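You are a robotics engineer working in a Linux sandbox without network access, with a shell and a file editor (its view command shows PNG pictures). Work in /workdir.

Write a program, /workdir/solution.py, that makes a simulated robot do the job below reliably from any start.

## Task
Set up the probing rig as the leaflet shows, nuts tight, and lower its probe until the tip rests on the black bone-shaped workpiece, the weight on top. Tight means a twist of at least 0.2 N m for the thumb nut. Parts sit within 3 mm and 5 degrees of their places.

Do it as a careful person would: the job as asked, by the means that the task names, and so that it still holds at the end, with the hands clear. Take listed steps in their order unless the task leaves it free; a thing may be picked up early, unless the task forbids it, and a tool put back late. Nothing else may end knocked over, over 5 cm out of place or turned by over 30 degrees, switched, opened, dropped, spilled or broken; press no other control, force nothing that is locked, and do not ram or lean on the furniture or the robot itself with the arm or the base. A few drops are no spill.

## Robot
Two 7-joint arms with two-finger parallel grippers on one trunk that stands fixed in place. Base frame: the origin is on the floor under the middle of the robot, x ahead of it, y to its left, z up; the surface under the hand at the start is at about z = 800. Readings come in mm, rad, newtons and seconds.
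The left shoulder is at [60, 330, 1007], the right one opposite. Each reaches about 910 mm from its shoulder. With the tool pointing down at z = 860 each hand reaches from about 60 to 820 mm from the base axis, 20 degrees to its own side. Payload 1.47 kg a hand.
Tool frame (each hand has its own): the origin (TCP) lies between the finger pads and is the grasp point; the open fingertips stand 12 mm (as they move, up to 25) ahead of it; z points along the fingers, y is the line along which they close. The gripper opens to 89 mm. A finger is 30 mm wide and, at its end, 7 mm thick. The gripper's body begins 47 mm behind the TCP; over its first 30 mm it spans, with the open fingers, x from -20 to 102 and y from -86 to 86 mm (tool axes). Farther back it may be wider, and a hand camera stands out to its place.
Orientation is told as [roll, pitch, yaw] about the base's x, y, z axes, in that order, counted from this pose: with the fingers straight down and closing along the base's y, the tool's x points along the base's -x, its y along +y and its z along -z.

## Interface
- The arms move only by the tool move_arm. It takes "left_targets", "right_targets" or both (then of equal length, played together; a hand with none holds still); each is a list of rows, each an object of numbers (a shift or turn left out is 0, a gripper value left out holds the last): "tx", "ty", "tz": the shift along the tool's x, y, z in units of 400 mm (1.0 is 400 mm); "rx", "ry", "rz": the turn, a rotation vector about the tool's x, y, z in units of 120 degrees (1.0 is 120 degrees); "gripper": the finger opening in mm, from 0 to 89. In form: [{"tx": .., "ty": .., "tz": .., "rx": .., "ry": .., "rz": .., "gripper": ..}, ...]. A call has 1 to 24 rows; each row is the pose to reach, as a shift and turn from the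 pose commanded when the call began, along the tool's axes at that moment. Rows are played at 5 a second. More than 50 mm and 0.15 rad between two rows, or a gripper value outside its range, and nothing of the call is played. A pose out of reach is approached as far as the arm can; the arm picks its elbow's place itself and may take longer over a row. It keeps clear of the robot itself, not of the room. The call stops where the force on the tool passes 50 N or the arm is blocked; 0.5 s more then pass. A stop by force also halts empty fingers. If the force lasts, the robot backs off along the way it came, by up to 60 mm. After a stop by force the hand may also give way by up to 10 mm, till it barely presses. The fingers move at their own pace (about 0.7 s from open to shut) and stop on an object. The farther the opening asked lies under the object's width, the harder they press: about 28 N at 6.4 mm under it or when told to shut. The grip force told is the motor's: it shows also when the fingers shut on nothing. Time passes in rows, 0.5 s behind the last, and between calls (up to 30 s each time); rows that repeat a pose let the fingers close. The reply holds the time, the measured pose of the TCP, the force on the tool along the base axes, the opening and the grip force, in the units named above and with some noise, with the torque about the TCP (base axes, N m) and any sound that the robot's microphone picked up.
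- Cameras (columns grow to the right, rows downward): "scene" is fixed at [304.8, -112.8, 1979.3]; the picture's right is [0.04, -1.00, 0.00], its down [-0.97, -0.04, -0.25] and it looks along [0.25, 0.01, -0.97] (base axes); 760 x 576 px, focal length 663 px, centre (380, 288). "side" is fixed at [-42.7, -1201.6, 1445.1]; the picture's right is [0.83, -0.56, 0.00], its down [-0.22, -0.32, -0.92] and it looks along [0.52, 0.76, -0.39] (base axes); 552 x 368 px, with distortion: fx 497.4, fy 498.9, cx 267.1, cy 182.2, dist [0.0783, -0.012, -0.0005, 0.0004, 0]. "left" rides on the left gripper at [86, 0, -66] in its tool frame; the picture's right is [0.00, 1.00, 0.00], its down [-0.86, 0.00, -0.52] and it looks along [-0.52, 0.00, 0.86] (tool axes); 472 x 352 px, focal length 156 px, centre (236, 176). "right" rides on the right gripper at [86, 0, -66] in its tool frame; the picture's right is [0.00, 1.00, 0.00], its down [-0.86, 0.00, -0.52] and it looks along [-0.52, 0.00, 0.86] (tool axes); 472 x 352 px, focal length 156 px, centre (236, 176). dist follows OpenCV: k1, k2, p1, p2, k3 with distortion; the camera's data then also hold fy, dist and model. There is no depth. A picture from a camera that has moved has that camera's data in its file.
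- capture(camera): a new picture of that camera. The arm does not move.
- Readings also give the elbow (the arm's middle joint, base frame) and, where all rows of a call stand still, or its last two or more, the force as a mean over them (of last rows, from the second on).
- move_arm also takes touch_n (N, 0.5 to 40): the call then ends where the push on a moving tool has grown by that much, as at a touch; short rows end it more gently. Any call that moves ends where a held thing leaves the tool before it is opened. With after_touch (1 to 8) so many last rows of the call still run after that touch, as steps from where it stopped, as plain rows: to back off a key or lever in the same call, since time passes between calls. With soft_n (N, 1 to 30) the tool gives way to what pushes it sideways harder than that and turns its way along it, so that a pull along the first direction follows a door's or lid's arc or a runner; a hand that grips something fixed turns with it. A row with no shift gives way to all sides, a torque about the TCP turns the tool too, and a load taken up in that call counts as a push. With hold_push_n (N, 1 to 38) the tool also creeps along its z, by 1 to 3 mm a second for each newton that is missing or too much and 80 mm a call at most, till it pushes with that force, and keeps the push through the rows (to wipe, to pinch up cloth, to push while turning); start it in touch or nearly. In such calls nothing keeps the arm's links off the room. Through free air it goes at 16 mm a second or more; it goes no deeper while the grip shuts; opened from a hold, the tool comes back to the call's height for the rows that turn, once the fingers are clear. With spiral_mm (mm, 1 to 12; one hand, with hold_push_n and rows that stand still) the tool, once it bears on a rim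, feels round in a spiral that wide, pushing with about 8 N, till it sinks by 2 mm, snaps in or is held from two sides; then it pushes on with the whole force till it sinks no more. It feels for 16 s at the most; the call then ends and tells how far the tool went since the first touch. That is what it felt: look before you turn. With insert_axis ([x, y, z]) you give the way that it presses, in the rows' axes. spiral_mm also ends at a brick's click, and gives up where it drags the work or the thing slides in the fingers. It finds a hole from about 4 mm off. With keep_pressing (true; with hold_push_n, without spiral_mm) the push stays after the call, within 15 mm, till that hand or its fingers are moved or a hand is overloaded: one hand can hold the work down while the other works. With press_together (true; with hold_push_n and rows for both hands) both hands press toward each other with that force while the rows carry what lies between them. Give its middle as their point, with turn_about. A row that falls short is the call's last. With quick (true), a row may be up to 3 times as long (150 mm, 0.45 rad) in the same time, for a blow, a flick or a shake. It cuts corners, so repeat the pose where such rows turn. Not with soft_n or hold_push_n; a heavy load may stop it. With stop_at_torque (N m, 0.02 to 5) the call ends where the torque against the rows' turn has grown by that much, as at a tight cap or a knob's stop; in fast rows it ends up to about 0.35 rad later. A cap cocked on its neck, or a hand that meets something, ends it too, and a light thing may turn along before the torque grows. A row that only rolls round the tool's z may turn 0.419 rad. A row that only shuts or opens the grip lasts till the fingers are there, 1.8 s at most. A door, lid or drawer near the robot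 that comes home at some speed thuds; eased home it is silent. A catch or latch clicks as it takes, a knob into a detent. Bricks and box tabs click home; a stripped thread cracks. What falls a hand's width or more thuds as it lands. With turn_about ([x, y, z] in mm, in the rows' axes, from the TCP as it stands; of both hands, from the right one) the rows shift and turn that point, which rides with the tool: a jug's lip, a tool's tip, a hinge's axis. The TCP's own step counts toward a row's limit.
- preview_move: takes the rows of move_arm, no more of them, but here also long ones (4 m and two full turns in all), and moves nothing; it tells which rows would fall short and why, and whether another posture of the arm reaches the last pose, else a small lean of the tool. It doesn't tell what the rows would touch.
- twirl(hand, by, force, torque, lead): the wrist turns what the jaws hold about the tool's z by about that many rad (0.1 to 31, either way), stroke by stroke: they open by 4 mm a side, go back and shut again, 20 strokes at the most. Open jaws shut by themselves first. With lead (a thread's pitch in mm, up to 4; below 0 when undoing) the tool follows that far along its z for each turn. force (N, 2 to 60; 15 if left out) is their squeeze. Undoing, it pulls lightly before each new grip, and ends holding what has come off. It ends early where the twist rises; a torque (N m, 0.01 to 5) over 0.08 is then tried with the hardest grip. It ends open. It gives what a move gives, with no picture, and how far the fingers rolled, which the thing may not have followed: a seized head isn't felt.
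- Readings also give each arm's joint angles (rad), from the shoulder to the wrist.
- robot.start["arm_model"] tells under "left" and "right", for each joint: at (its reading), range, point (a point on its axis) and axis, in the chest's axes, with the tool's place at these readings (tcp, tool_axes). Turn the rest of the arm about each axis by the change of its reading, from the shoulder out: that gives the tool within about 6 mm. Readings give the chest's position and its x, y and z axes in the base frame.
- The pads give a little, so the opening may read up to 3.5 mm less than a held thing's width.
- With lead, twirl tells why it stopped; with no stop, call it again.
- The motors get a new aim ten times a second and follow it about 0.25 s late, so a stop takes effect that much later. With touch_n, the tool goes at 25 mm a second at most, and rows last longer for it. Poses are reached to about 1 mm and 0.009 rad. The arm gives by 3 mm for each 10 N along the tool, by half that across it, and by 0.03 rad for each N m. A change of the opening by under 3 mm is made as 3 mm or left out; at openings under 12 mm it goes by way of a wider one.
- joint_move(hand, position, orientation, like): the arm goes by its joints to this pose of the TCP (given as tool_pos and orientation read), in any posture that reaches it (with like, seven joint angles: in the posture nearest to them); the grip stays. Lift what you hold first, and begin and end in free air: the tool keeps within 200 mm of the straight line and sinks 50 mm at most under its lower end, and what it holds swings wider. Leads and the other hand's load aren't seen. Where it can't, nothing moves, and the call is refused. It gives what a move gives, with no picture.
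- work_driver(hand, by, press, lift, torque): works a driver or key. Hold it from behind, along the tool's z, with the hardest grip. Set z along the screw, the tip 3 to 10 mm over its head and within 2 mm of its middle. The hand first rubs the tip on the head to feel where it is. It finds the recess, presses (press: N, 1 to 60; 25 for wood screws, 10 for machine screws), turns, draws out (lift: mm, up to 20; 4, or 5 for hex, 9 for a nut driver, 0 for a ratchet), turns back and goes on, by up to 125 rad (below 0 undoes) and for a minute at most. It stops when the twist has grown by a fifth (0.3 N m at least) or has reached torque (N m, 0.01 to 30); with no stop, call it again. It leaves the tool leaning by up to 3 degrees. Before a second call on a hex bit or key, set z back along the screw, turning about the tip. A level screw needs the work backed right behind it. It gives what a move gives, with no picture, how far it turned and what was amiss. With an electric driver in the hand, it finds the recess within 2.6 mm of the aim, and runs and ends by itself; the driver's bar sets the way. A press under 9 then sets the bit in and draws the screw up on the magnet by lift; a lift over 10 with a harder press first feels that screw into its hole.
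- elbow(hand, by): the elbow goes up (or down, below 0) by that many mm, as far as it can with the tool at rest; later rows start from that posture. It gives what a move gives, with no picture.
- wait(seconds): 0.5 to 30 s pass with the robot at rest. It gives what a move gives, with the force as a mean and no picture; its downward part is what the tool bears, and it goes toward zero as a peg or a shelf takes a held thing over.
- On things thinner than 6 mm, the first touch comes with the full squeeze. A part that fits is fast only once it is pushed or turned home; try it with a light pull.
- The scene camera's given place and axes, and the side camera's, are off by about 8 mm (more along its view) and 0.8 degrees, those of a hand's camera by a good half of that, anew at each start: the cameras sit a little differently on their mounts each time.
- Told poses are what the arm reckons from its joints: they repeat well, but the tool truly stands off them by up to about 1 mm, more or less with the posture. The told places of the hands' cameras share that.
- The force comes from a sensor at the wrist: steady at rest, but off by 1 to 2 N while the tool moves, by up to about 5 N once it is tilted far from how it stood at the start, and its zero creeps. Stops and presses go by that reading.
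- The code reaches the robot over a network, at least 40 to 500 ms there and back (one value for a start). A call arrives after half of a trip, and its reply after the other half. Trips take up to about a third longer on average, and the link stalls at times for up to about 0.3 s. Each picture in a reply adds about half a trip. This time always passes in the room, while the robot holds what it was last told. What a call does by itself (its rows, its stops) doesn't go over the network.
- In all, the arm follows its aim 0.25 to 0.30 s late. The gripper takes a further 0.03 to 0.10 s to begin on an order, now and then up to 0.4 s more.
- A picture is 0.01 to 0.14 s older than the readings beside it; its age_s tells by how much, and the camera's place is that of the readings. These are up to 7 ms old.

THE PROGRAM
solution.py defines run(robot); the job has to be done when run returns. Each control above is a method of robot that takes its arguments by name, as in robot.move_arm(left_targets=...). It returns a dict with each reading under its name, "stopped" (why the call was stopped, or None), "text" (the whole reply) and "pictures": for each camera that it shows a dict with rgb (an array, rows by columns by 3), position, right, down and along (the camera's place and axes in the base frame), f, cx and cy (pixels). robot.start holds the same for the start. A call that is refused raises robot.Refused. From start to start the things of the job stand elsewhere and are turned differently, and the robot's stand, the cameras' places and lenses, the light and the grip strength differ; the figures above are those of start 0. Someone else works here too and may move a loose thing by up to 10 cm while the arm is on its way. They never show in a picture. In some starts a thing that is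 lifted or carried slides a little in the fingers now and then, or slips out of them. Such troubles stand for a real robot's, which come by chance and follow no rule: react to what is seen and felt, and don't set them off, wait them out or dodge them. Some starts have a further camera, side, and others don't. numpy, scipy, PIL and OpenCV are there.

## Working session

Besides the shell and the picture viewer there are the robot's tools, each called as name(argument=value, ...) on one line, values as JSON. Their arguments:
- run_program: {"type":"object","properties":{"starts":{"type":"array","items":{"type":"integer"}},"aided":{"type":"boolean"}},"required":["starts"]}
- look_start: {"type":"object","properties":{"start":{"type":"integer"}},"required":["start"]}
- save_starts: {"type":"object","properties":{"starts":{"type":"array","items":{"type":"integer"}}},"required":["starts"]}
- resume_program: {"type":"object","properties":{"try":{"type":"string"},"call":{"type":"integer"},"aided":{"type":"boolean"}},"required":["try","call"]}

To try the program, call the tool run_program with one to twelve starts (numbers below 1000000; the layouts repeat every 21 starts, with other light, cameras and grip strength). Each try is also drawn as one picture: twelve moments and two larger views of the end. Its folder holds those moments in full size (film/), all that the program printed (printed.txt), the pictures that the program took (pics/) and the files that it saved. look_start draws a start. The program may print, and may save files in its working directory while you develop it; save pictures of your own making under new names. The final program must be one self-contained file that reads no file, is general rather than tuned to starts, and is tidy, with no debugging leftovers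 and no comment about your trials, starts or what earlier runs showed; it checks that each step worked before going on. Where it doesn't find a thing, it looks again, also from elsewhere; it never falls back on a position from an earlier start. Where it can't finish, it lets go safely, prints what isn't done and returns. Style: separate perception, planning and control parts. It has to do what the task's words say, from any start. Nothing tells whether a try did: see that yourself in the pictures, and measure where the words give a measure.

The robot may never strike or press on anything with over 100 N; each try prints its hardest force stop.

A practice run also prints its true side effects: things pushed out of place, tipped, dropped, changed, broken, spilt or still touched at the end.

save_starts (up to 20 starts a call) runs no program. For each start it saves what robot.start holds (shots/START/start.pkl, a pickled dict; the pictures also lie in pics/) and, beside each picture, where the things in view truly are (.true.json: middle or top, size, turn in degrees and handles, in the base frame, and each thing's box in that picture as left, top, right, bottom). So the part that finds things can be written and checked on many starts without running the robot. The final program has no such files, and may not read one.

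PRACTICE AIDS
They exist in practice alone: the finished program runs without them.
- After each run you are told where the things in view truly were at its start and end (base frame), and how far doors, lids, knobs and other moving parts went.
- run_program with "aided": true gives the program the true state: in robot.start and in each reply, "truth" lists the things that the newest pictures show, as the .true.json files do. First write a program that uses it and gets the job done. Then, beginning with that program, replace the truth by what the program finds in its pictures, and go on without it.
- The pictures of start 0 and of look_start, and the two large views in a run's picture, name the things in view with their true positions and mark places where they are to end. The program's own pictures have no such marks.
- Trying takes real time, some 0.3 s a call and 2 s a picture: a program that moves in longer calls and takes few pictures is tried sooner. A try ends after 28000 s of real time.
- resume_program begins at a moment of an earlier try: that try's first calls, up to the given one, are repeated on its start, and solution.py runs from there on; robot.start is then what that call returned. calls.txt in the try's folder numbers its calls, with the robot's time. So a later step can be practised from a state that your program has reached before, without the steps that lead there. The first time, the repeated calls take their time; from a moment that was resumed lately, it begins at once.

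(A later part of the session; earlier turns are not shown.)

```bash
cd /workdir && ls && cat cfg.json && ls runs | tail -20 && wc -l src/*.py && python3 lg.py 028 s | awk '/#####/ || /!|:|via|asi/' | cut -c1-220 | head -300
```

```text
build.py
cfg.json
dev
lg.py
mont.py
pics
runs
shots
solution.py
src
src_old_1
src_old_2
src_old_3
src_old_4
src_old_5
start0
summ.py
{"drop":0.5,"seed":1}
023_start7
024_start5
025_start13
026_start11
026_start12
026_start14
026_start15
026_start16
026_start17
026_start18
026_start7
027_start12
028_start1
028_start12
028_start16
028_start19
028_start20
028_start3
028_start4
028_start6
   197 src/a_geometry.py
   377 src/b_shapes.py
   757 src/c_perception.py
   663 src/d_planning.py
   295 src/e_control.py
   430 src/f_job.py
  2719 total
##### runs/028_start1
 0 dowel@115 [L0.3] 219: DROP [601. 212. 971.] !219  the dowel slipped [L0.3]
 1 dowel@272 [L0.4] 288: DROP [631. 252. 938.] !288  the dowel slipped [t7 L0.5 2>-5] spiral@337
 6 bowed @481 [L0.4] 499: DROP [586. 207. 989.] !499  the bowed workpiece slipped [L0.4]
 7 bone-s@544 [t8 L1.3 16>10] 563: DROP [601.  67. 952.] !563  the bone-shaped workpiece slipped [L2.2 15>15]
 8 datum @607 [L0.7] 624: DROP [577. 300. 972.] !624  the datum ball slipped [t91 L5.6 -16>75]
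 9 column@671 [R1.3 20>20] 689: DROP [ 673. -108.  968.] !689  the column slipped [t90 R2.3 -25>65] spiral@739
 10 colum@749 [R0.8 0>0 asi] [t90 R11.4 49>-40] spiral@798
 12 thumb@836 [R2.2 15>15] 852: DROP [650. -61. 953.] !852  the thumb nut slipped [R2.3 15>15] 951: twist 0.26 964: twist 0.27
 13 thumb@965 [t24 L1.3 24>0] 1044: twist 0.26 1057: twist 0.26 1070: twist 0.26
 15 probe@1100 [t95 R5.4 -30>95] 1150: tilt 1.1/1 [-1.   0.4]
 16 weigh@1150 [t7 R1.0 5>10] 1197: tilt 1.0/1 [-1.  0.]
##### runs/028_start12
 1 dowel@158 [L0.3] 174: DROP [492.  -4. 924.] !174  the dowel slipped [L0.3]
 2 dowel@218 [L0.2] 237: slid [-0. -0. -7.] 5
 3 dowel@246 [R0.2] 262: DROP [522.  68. 883.] !262  the dowel slipped [t90 L4.0 -30>60] !304  the dowel slipped [t90 R3.5 70>-20] spiral@349 spiral@353
 5 round @391 [t9 L0.4 9>0] 406: DROP [463.  58. 902.] !406  the round workpiece slipped [t89 R2.0 -20>70]
 7 bone-s@498 [L1.2 10>10] 514: DROP [622. 140. 942.] !514  the bone-shaped workpiece slipped [L1.1 10>10]
 9 column@591 [R0.8] 607: DROP [ 576. -133.  973.] !607  the column slipped [R0.8]
 12 thumb@708 [R0.6] !718  the fingers did not get hold of the thumb nut [R0.6] 762: DROP [ 642. -110.  957.] !762  the thumb nut slipped [R1.0] !801  the thumb nut slipped [R1.1] 897: twist 0.25 910: twist 0.24 923: twi
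 13 thumb@924 [R3.0 -10>-10] 942: DROP [579. -71. 942.] !942  the thumb nut slipped [t7 R0.8 7>0] 1048: twist 0.26 1061: twist 0.29
 14 guide@1062 [R0.7] 1078: DROP [ 509.  -29. 1002.] !1078  the guide bush slipped [t90 R2.3 -5>85]
 15 probe@1135 [t91 R2.5 51>-40] 1150: DROP [ 459.  -90. 1074.] !1150  the probe slipped 1169: sweep !1320  the probe was not found 1343: sweep !1493  the probe was not found 1516: sweep !1666  the probe was not found 16
##### runs/028_start16
 5 round @319 [L0.3] 335: DROP [601. -59. 951.] !335  the round workpiece slipped [R0.3]
 6 bowed @379 [L0.6] 396: DROP [ 561.   55. 1064.] !396  the bowed workpiece slipped 415: sweep [L0.4]
 9 column@647 647: drag 45 [-23.   9.   0.] [691, 668] [L1.3 15>15]
 10 colum@703 [R1.0 5>5] 719: DROP [ 673. -187.  998.] !719  the column slipped [R1.0 5>5]
 12 thumb@796 [R2.5 15>15] 812: DROP [ 659.   39. 1064.] !812  the thumb nut slipped [t52 R3.9 28>80] spiral@853 918: twist 0.24 931: twist 0.25 944: twist 0.23
 13 thumb@945 945: sweep [R2.2 10>10] 1163: twist 0.21 1176: twist 0.26 1189: twist 0.27
 14 guide@1190 [t90 R2.9 -11>80] 1204: REFUSED joint_move it found no way ther 1207: REFUSED joint_move it found no way ther spiral@1218
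 15 probe@1228 [t91 R4.3 -16>85] 1278: tilt 3.7/3 [-3.4  1.5] 1308: tilt 2.6/3 [-0.4  2.6]
 16 weigh@1308 [R1.6 15>15] 1326: DROP [ 706.  -66. 1022.] !1326  the weight slipped 1344: tilt 3.4/3 [-0.2  3.4]
 15 probe@1344 1375: tilt 2.5/2 [-1.3 -2.1]
 16 weigh@1375 [R4.7 10>10] 1423: tilt 3.6/3 [-2.4 -2.7]
##### runs/028_start19
 2 dowel@190 [L0.3] 205: DROP [631. 125. 885.] !205  the dowel slipped [L0.2]
 3 dowel@251 [L0.2] 267: DROP [586. 156. 895.] !267  the dowel slipped [L0.2] 302: slid [  0.2  -0.  -11.6] 78 spiral@305
 4 dowel@315 [t90 L4.0 -25>65] 330: DROP [635. 103. 828.] !330  the dowel slipped [t90 L3.9 -25>65] spiral@382
 6 bowed @420 [L0.3] 435: DROP [635. 114. 882.] !435  the bowed workpiece slipped [t5 L0.4 -5>0]
 10 colum@580 [R0.8] 596: DROP [510.  98. 980.] !596  the column slipped 613: nograsp column [532.  79. 829.] tilt 90 sup 0.76 613: nudge R [-20.  20.   0.] lean 0 640: nograsp column [532.  80. 829.] tilt 90 sup 0.80 64
 11 bridg@748 [R0.9] 765: DROP [627. -95. 928.] !765  the bridge slipped [R0.9]
 12 thumb@808 [L0.5] 887: twist 0.27
 13 thumb@888 [R1.0] !893  the guide bush is not where it was [R1.1] 938: DROP [522.  -2. 965.] !938  the thumb nut slipped [R4.1 50>50] 1040: twist 0.24 1053: twist 0.26
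 14 guide@1054 [R0.7] 1070: DROP [487.  47. 998.] !1070  the guide bush slipped [R2.5 -10>-10]
 15 probe@1114 [t91 R2.4 -26>65] 1128: REFUSED joint_move it found no way ther 1163: tilt 4.5/3 [-4.3 -1.4] 1194: tilt 0.8/1 [-0.1  0.8]
 16 weigh@1194 [R0.9] 1238: tilt 2.9/1 [2.3 1.7]
##### runs/028_start20
 5 round @301 [L0.3] 318: DROP [656. 187. 966.] !318  the round workpiece slipped [L0.3]
 7 bone-s@393 [L1.6 15>15] 410: DROP [730. 257. 964.] !410  the bone-shaped workpiece slipped [L1.6 15>15]
 9 column@489 489: drag 45 [-34. -13.   0.] [677, 703] [R1.6 30>30]
 10 colum@554 [R1.1 10>10] 573: slid [  0.1   0.1 -18.9] 4
 11 bridg@584 584: nograsp bridge [ 769. -373.  814.] tilt 33 sup 0.59 584: nudge R [  -0. -136.    0.] lean 12 [t7 R13.4 15>15] 639: DROP [ 750. -107.  951.] !639  the bridge slipped [t7 R10.0 18>10] !679  the fingers d
##### runs/028_start3
 5 round @274 [L0.2] 292: DROP [677. 131. 955.] !292  the round workpiece slipped [L0.4 5>5]
 7 bone-s@378 [t9 L1.7 10>5] 393: DROP [643. 285. 874.] !393  the bone-shaped workpiece slipped [t5 L1.1 15>10] !423  the bone-shaped workpiece slipped [L1.7 5>5] !448  the bone-shaped workpiece is not where it was [L1.7
 8 datum @492 [t71 L1.0 19>0 via] [t90 R2.8 -30>60 via] 535: DROP [424. 212. 863.] !535  the datum ball slipped [t93 R3.0 -33>60 via] 577: REFUSED joint_move it found no way ther [R0.7]
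 9 column@619 [R0.9] 635: DROP [476.  32. 994.] !635  the column slipped [R1.2 -5>-5]
 10 colum@681 [t90 R2.4 -20>70] 694: REFUSED joint_move it found no way ther
 11 bridg@713 [R0.6 5>5] 731: DROP [ 660. -154.  995.] !731  the bridge slipped [R4.5 -15>-15]
 12 thumb@783 [R1.1] 864: twist 0.26 877: twist 0.28
 13 thumb@878 [R3.4 -25>-25] 896: DROP [ 642. -196. 1004.] !896  the thumb nut slipped [R5.2 -25>-25] 998: twist 0.27
 15 probe@1032 [R0.2] 1048: DROP [ 555.   34. 1068.] !1048  the probe slipped 1080: nograsp probe [520.   1. 841.] tilt 98 sup 0.56 1080: nudge L [-112.    0.    0.] lean 2 1120: nograsp probe [510.   1. 841.] tilt 99 su
 16 weigh@1594 [t10 R0.9 5>-5] 1611: DROP [610. -99. 978.] !1611  the weight slipped 1628: tilt 4.6/2 [-3.1  3.4]
 15 probe@1628 1657: tilt 2.1/2 [ 2.  -0.5]
 16 weigh@1657 [R0.8] 1703: tilt 2.9/3 [2.7 1. ]
##### runs/028_start4
 0 dowel@147 [L0.3] 234: DROP [461. 248. 899.] !234  the dowel slipped [L0.3]
 2 dowel@306 [L0.3] 325: DROP [572. 189. 955.] !325  the dowel slipped [t90 L1.0 0>0 via] [t90 R3.7 -20>70] !408  the dowel is not seen in its place
 3 dowel@425 [t90 L5.5 50>-40] !457  the dowel is not seen in its place
 4 dowel@474 474: sweep [t90 L7.1 -15>75]
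 5 round @659 [L0.3] 680: slid [-0.1 -0.1 -3.5] 3
 6 bowed @689 [L0.3] 706: DROP [546. 307. 884.] !706  the bowed workpiece slipped [L0.8]
 8 datum @782 [L0.7] 798: DROP [579.  72. 926.] !798  the datum ball slipped [R0.7] spiral@836
 9 column@846 [t94 R1.9 -16>70] 859: REFUSED joint_move it found no way ther 861: REFUSED joint_move it found no way ther spiral@873
 10 colum@883 883: nograsp column [ 712. -421.  811.] tilt 90 sup 0.60 883: nudge R [-112.    0.    0.] lean 64 927: nograsp column [ 741. -380.  811.] tilt 90 sup 0.39 !927  there is no way to take the column 946: nogra
 11 bridg@1304 [R0.5] 1321: DROP [622. -12. 919.] !1321  the bridge slipped [t7 R0.6 -4>5]
 12 thumb@1375 [R0.5] spiral@1395 !1397  the thumb nut did not go home !1400  the thumb nut slipped [t23 L1.3 23>0] 1431: DROP [451. 103. 949.] !1431  the thumb nut slipped 1448: sweep [t91 R2.9 -11>80] !1618  the thumb 
 13 thumb@1715 1715: sweep [t23 L2.5 15>-10] spiral@1891 1962: twist 0.22 1975: twist 0.23 1988: twist 0.25
 14 guide@1989 [L0.5] 2005: DROP [ 495.  164. 1004.] !2005  the guide bush slipped 2036: nograsp guide  [563. 139. 830.] tilt 180 sup 0.51 2036: nudge L [-76.   0.   0.] lean 21 2063: nograsp guide  [564. 139. 830.] tilt
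 15 probe@2544 [t93 R2.9 48>-45] 2597: tilt 1.5/2 [1.2 0.8]
 16 weigh@2597 [R1.1 5>5] 2641: tilt 2.6/2 [2.1 1.6]
##### runs/028_start6
 7 bone-s@387 [L0.4 0>0 via] [R1.7 10>10] 427: DROP [667. -46. 999.] !427  the bone-shaped workpiece slipped [t90 R3.4 -6>43 via] [R1.8 10>10] !511  the bone-shaped workpiece is not seen in its place
 8 datum @529 [t93 L4.4 58>-35 via] [R0.7]
 9 column@583 583: drag 46 [-24.  10.   0.] [693, 669] [R1.3 20>20] 632: DROP [ 709. -114. 1005.] !632  the column slipped [t90 R1.9 -11>-10 via] [t90 L2.0 -5>85]
 10 colum@729 [t90 R2.7 -25>65] 746: DROP [ 680. -146. 1016.] !746  the column slipped [t90 R2.1 -25>70]
 11 bridg@804 [R1.3 15>15] 821: DROP [ 727. -226.  961.] !821  the bridge slipped [t7 R1.8 12>15]
 12 thumb@866 [R2.6 15>15] 882: DROP [ 722. -188.  953.] !882  the thumb nut slipped [R3.2 15>15] 983: twist 0.22 996: twist 0.25 1009: twist 0.26
 13 thumb@1010 [R3.5 5>5] 1026: DROP [ 692. -139.  994.] !1026  the thumb nut slipped [R0.9] 1124: twist 0.26 1137: twist 0.27
 14 guide@1138 [t90 R0.2 0>0 asi] 1154: DROP [ 419. -178.  876.] !1154  the probe slipped [t180 R4.8 60>-30 via] [t90 L2.1 -5>85]
 15 probe@1235 [t90 L3.1 41>-50] 1254: DROP [ 691.  -27. 1125.] !1254  the probe slipped 1275: sweep !1423  the probe was not found 1446: sweep !1593  the probe was not found 1616: sweep !1763  the probe was not found 17
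```

```bash
cd /workdir && echo '{}' > cfg.json && cat build.py && python3 build.py final && wc solution.py && cat dev/epi.py
```

```text
import glob,sys
src=''.join(open(f).read() for f in sorted(glob.glob('/workdir/src/*.py'))).rstrip()+'\n'
open('/workdir/dev/rig.py','w').write(src)
if len(sys.argv)>1:
    if sys.argv[1]!='final': src+='\n\n'+open(sys.argv[1]).read()
    open('/workdir/solution.py','w').write(src)
  2719  16475 143432 solution.py
import pickle,time,traceback,os,sys,json
np.set_printoptions(precision=2,suppress=True,linewidth=220)
_real_run = run
_SH={s.name:s for s in (DOWEL,ROUND,BALL,COLUMN,NUT,BUSH,PROBE,WEIGHT,BONE,BOW,BRIDGE)}
_NM={'locating dowel':DOWEL,'bone-shaped workpiece':BONE,'bowed workpiece':BOW,'round workpiece':ROUND,'datum ball':BALL,'bridge column':COLUMN,'probe bridge':BRIDGE,'guide bush':BUSH,'plunger probe':PROBE,'probe weight':WEIGHT}
_ALL=list(STUDS)+STEPS
def run(robot):
    logf=open('log.txt','w'); D=dict(n=0,t=0,truth=None,pic=0,cpu=time.process_time(),depth=0); os.makedirs('dbg',exist_ok=True)
    def log(*a): print(f"[{D['n']} {D['t']:.0f}s c{time.process_time()-D['cpu']:.0f}]",*a,file=logf,flush=True)
    G=globals(); G['_log']=log
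    cfg=json.load(open('/workdir/cfg.json')) if os.path.exists('/workdir/cfg.json') else {}
    state=None
    if robot.start['t']>1 and cfg.get('resume'):
        state=min((pickle.load(open(f'/workdir/runs/{p}.pkl'.replace(':','/dbg/step'),'rb')) for p in cfg['resume']),key=lambda st:sum(np.linalg.norm(h[2][:3,3]-robot.start[n+'_tool_pos']) for h,n in zip(st['hands'],('left','right')))); D['n']=state['n']
    start=dict(state['start']) if state else robot.start
    if state: start.update({k:v for k,v in robot.start.items() if k not in('pictures','arm_model')})
    class Rec:
        Refused=robot.Refused
        def __getattr__(s,name):
            def f(**k):
                D['n']+=1
                if D['n']-D.get('n0',D['n'])>cfg.get('most',650): log('SETBACK dev limit'); raise SystemExit
                try: r=getattr(robot,name)(**k)
                except robot.Refused as e: log('NOTE REFUSED',name,str(e)[:20]); raise
                if name=='capture':
                    D['pic']+=1; D['truth']=r.get('truth'); D['rgb']=r['pictures'][k['camera']]
                else: D['t']=r['t']
                return r
            return f
    Rec.start=start
    _call=Hand.call
    def call(self,control,aim,**k):
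        try: st=_call(self,control,aim,**k)
        except Setback: log(self.name[0],control[:5],'slip at',self.tool[:3,3].round(1),f'w{self.opening:.1f}'); raise
        T=self.tool; r=self.reply
        o={a:(np.round(b,2) if a!='hand' else b) for a,b in k.items() if 'targets' not in a and a not in('position','orientation','like','hand','seconds')}
        rows=k.get(self.name+'_targets')
        log(self.name[0],control[:5],len(rows) if rows else '',*[f'{a}={b}' for a,b in o.items()],'at',T[:3,3].round(1),'err',(T[:3,3]-aim[:3,3]).round(1),(turn_vector(T[:3,:3]@aim[:3,:3].T)*1000).round(0),'F',self.read('contact_force').round(1),f'w{self.opening:.1f}',f"Tz{self.read('wrist_torque')[2]:.2f} j{self.joints[6]:.1f}" if 'stop_at_torque' in k or 'hold_push_n' in k else '',('STOP '+str(st).split('hand):')[-1].split(';')[0].replace('the force on the tool changed by as much as was asked','touch')) if st else '',('\n      '+' | '.join(l for l in r['text'].split('\n') if not l.startswith(('t:','left_','right_','chest')))[:900]+f" torque {self.read('wrist_torque')}") if control=='twirl' or 'spiral_mm' in k or 'sound' in r['text'] or 'heard' in r['text'] else '')
        if D.get('step',0)>14 and r.get('truth') and control=='move_arm' and abs(T[2,3]-970)<25:
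            TT={t['name']:t for t in r['truth']}; log('    ',*[f"{n.split()[-1]} {TT[n]['centre']} t{TT[n].get('tilt')}" for n in ('guide bush','plunger probe','probe weight') if n in TT and TT[n]['centre'][2]>890])
        return st
    Hand.call=call
    _look=Hand.look
    def look(self):
        v=_look(self); v.n=D['n']; v.rgb=D['rgb']['rgb']; v.truth=D['truth']
        pickle.dump(dict(picture=D['rgb'],told=v.told,seat=self.seat,tool=v.tool,opening=v.opening,truth=D['truth'],load=self.load and (self.load.shape.name,self.load.pose),world=snap_world(D['job'].world)),open(f"dbg/v{D['n']:04d}.pkl",'wb'))
        return v
    Hand.look=look
    def terr(shape,P):
        if not D['truth']: return ''
        if shape in(BASE_PRINT,):
            T=[t for t in D['truth'] if 'base' in t['name']]
            return f"TRUTH {(P[:2,3]-T[0]['centre'][:2]).round(1)} yaw {np.degrees(heading(P)):.2f}/{T[0]['yaw']}" if T else ''
        T=[t for t in D['truth'] if _NM.get(t['name']) is shape]
        if not T: return ''
        c=apply(P,[0,0,shape.height/2]) if shape.round else apply(P,shape.anchor)
        t=min(T,key=lambda t:np.linalg.norm(c-t['centre'])); return f"TRUTH {(c-t['centre']).round(1)} tilt {np.degrees(tilt(P)):.1f}/{t['tilt']}"
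    _fit=fit
    def fit_(shape,frame,views,*a,**k):
        f=_fit(shape,frame,views,*a,**k); who=sys._getframe(1).f_code.co_name
        if who=='refit_resting': who=sys._getframe(2).f_code.co_name
        if who not in('refine','judged','find_plate','follow_tray') and (who!='gone' or f.support<.3 and f.seen>60):
            log('  fit',who,shape.name[:6],f'sup {f.support:.2f} seen {f.seen:.0f}','moved',(apply(f.pose,shape.anchor)-apply(frame,shape.anchor)).round(1),(turn_vector(f.pose[:3,:3]@frame[:3,:3].T)*1000).round(0),terr(shape,f.pose))
        return f
    G['fit']=fit_
    def snap_world(w):
        return w and dict(base=w.base,bench=w.bench,trays=list(w.trays),loose=[(p.shape.name,p.pose,p.support,p.examined) for p in w.loose],decoys=[(p.shape.name,p.pose) for p in w.decoys],missed=[(p.shape.name,p.pose) for p in w.missed],mounted={_ALL.index(s):P for s,P in w.mounted.items()},unexplored=w.unexplored)
    def found(w): return ' '.join(f'{p.shape.name[:4]} {p.centre.round(0)} t{np.degrees(tilt(p.pose)):.0f} {p.support:.2f};' for p in w.loose).replace('. ',' ').replace('.]',']')
    _do=Job.do
    def do(self,step):
        if self.finished(step): return
        i=D['step']=STEPS.index(step); log('=== STEP',i,step.shape.name); D['n0']=D['n']
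        pickle.dump(dict(n=D['n'],start={k:v for k,v in start.items() if k!='truth'},world=snap_world(self.world),hands=[(h.seat,h.mount,h.aim) for h in self.hands],hand=self.hands.index(self.hand),tightened=[_ALL.index(s) for s in self.tightened]),open(f'dbg/step{i:02d}'+('b' if os.path.exists(f'dbg/step{i:02d}.pkl') else '')+'.pkl','wb'))
        if i>cfg.get('last',99): raise SystemExit
        return _do(self,step)
    Job.do=do
    _plan=Planner.next_move
    def plan(self,step):
        r=_plan(self,step); part,m,direct=r[:3]; L=lambda T:np.degrees(np.arccos(np.clip(-T[2,2],-1,1)))*np.sign(T[2,0]+1e-3)
        if m is None: log('NOTE nograsp',part.shape.name[:6],part.centre.round(0),f'tilt {np.degrees(tilt(part.pose)):.0f} sup {part.support:.2f}'); return r
        log('PLAN',part.shape.name,part.centre.round(0),f'tilt {np.degrees(tilt(part.pose)):.0f} sup {part.support:.2f}','LR'[m.arm],f'cost {m.cost:.1f} grasp {m.source.grasps.costs[m.grasp]:.2f} lean {L(m.pick.tool):.0f}>{L(m.place.tool):.0f}','direct' if direct else ('via' if part.shape is step.shape else 'asi'),m.target.frame[:3,3].round(0),round(np.degrees(tilt(m.target.frame))))
        return r
    Planner.next_move=plan
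    _nu=Planner.nudging
    def nu(self,part):
        r=_nu(self,part); log('NOTE nudge','LR'[r[0]],r[2].round(0),f'lean {np.degrees(np.arccos(np.clip(-r[1].tool[2,2],-1,1))):.0f}'); return r
    Planner.nudging=nu
    if cfg.get('drop'):
        rng=np.random.default_rng(int(abs(start['left_tool_pos'][0])*10)+cfg.get('seed',0)); _carry=Job.carry; _swing=Hand.swing; D['drops']={}
        def carry(self,hand,move):
            st=D.get('step',0); p=cfg['drop']*(0.4 if st<5 else 1)
            if st in cfg.get('dropsteps',range(17)) and not D['drops'].get(st) and rng.random()<p:
                D['drops'][st]=1; t=self.world.terrain()
                tool,j=plan_perch(hand.arm,t,move.place.tool,move.place.joints,move.target.depth+45.0,hand.opening,hand.load_skin)
                route=plan_route(hand.arm,t,hand.joints,j,hand.opening,hand.load_skin)
                if route:
                    way=[hand.joints]+route; path=np.vstack([np.linspace(a,b,40)[1:] for a,b in zip(way,way[1:])]); T=hand.arm.forward(path)[0]
                    along=np.cumsum(np.linalg.norm(np.diff(T[:,:3,3],axis=0,prepend=T[:1,:3,3]),axis=1)); s1=rng.uniform(0.35,1.0)*along[-1]
                    k1=int(np.searchsorted(along,s1-1e-6)); k0=int(np.searchsorted(along,s1-80.0))
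                    for q in route[:k0//39]: hand.swing(q)
                    hand.swing(path[k0]); ks=[k for k in np.linspace(k0,k1,4).astype(int)[1:]]
                    P=[T[k]@inverse(T[k0])@hand.aim for k in ks]; load=hand.load; hand.load=None
                    if max(gap(a,b)[1] for a,b in zip([hand.aim]+P,P))>0.14 or max(gap(a,b)[0] for a,b in zip([hand.aim]+P,P))>48: P=[hand.aim]*2
                    hand.play(P,min(89,hand.opening+8)); hand.wait(1.5); hand.grip(0.0); hand.load=load; hand.load_width=hand.opening
                    if hand.opening<3: hand.load=None
                    log('NOTE DROP',apply(hand.tool,load.centre).round(0)); raise Setback(f'the {load.shape.name} slipped',apply(hand.tool,load.centre))
            return _carry(self,hand,move)
        Job.carry=carry
    _rev=World.review
    def rev(self,step,views,spot,reach):
        before=list(self.loose); _rev(self,step,views,spot,reach)
        log('REVIEW',spot.round(0),reach,len(views),'views; new:',*[f'{p.shape.name[:4]} {p.centre.round(0)} t{np.degrees(tilt(p.pose)):.0f} {p.support:.2f} {terr(p.shape,p.pose)};' for p in self.loose if p not in before],'lacking',[s.name[:4] for s in PART_SHAPES if self.lacking(s)])
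    World.review=rev
    _fl=World.follow_load
    def fl(self,load,views,up):
        P=_fl(self,load,views,up); T=views[-1].tool
        if P is not load.pose: log('NOTE slid',(apply(T@P,load.shape.anchor)-apply(T@load.pose,load.shape.anchor)).round(1),round(gap(P,load.pose)[1]*1000))
        log('  load',terr(load.shape,T@P)); return P
    World.follow_load=fl
    _wr=Hand.wring
    def wr(self,top):
        t=_wr(self,top); log(f'NOTE twist {t:.2f}'); return t
    Hand.wring=wr
    _fs=World.follow_swaying
    def fs(self,views):
        _fs(self,views)
        if STEPS[15] in self.mounted:
            P=self.mounted[STEPS[15]]; T=[t for t in D['truth'] or [] if t['name']=='plunger probe']
            log(f"NOTE tilt {np.degrees(tilt(P)):.1f}/{T and T[0]['tilt']}",(np.degrees((self.base@P)[:2,2])).round(1))
    World.follow_swaying=fs
    _dn=Planner.drawing_near
    def dn(self,a):
        r=_dn(self,a)
        if r: log('NOTE drag',f'{a:.0f}',r and r[2].round(0),[round(min(apart(h.shoulder,self.world.goal(s)[:3,3]) for h in self.arms)) for s in STUDS])
        return r
    Planner.drawing_near=dn
    _sw=Job.sweep
    def sw(self,step):
        log('NOTE sweep'); _sw(self,step); log('FOUND',found(self.world))
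    Job.sweep=sw
    _tb=Job.take_bearings
    def tb(self):
        D['job']=self
        if not state:
            _tb(self); log('FOUND',found(self.world),'lacking',[s.name[:4] for s in PART_SHAPES if self.world.lacking(s)]); return
        s=state['world']; w=self.world=World.__new__(World); w.base,w.bench,w.trays,w.unexplored=s['base'],s['bench'],s['trays'],s['unexplored']
        w.loose=[Part(_SH[n],*r) for n,*r in s['loose']]; w.decoys=[Part(_SH[n],P) for n,P in s['decoys']]; w.missed=[Part(_SH[n],P) for n,P in s.get('missed',[])]; self.base_home=w.base[:3,3]; w.mounted={_ALL[i]:P for i,P in s['mounted'].items()}
        for h,(seat,mount,aim) in zip(self.hands,state['hands']): h.seat,h.mount,h.aim=seat,mount,aim
        self.planner=Planner(w,[h.arm for h in self.hands]); self.hand=self.hands[state['hand']]; self.tightened=[_ALL[i] for i in state['tightened']]
    Job.take_bearings=tb
    _si=Setback.__init__
    def si(self,*a): log('SETBACK',a[0]); _si(self,*a)
    Setback.__init__=si
    import builtins
    G['print']=lambda *a,**k: builtins.print(*a,**k) if k or not str(a[0]).startswith('Trying') else None
    try: _real_run(Rec())
    except SystemExit: pass
    except Exception: traceback.print_exc(); traceback.print_exc(file=logf)
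    log('END')
```

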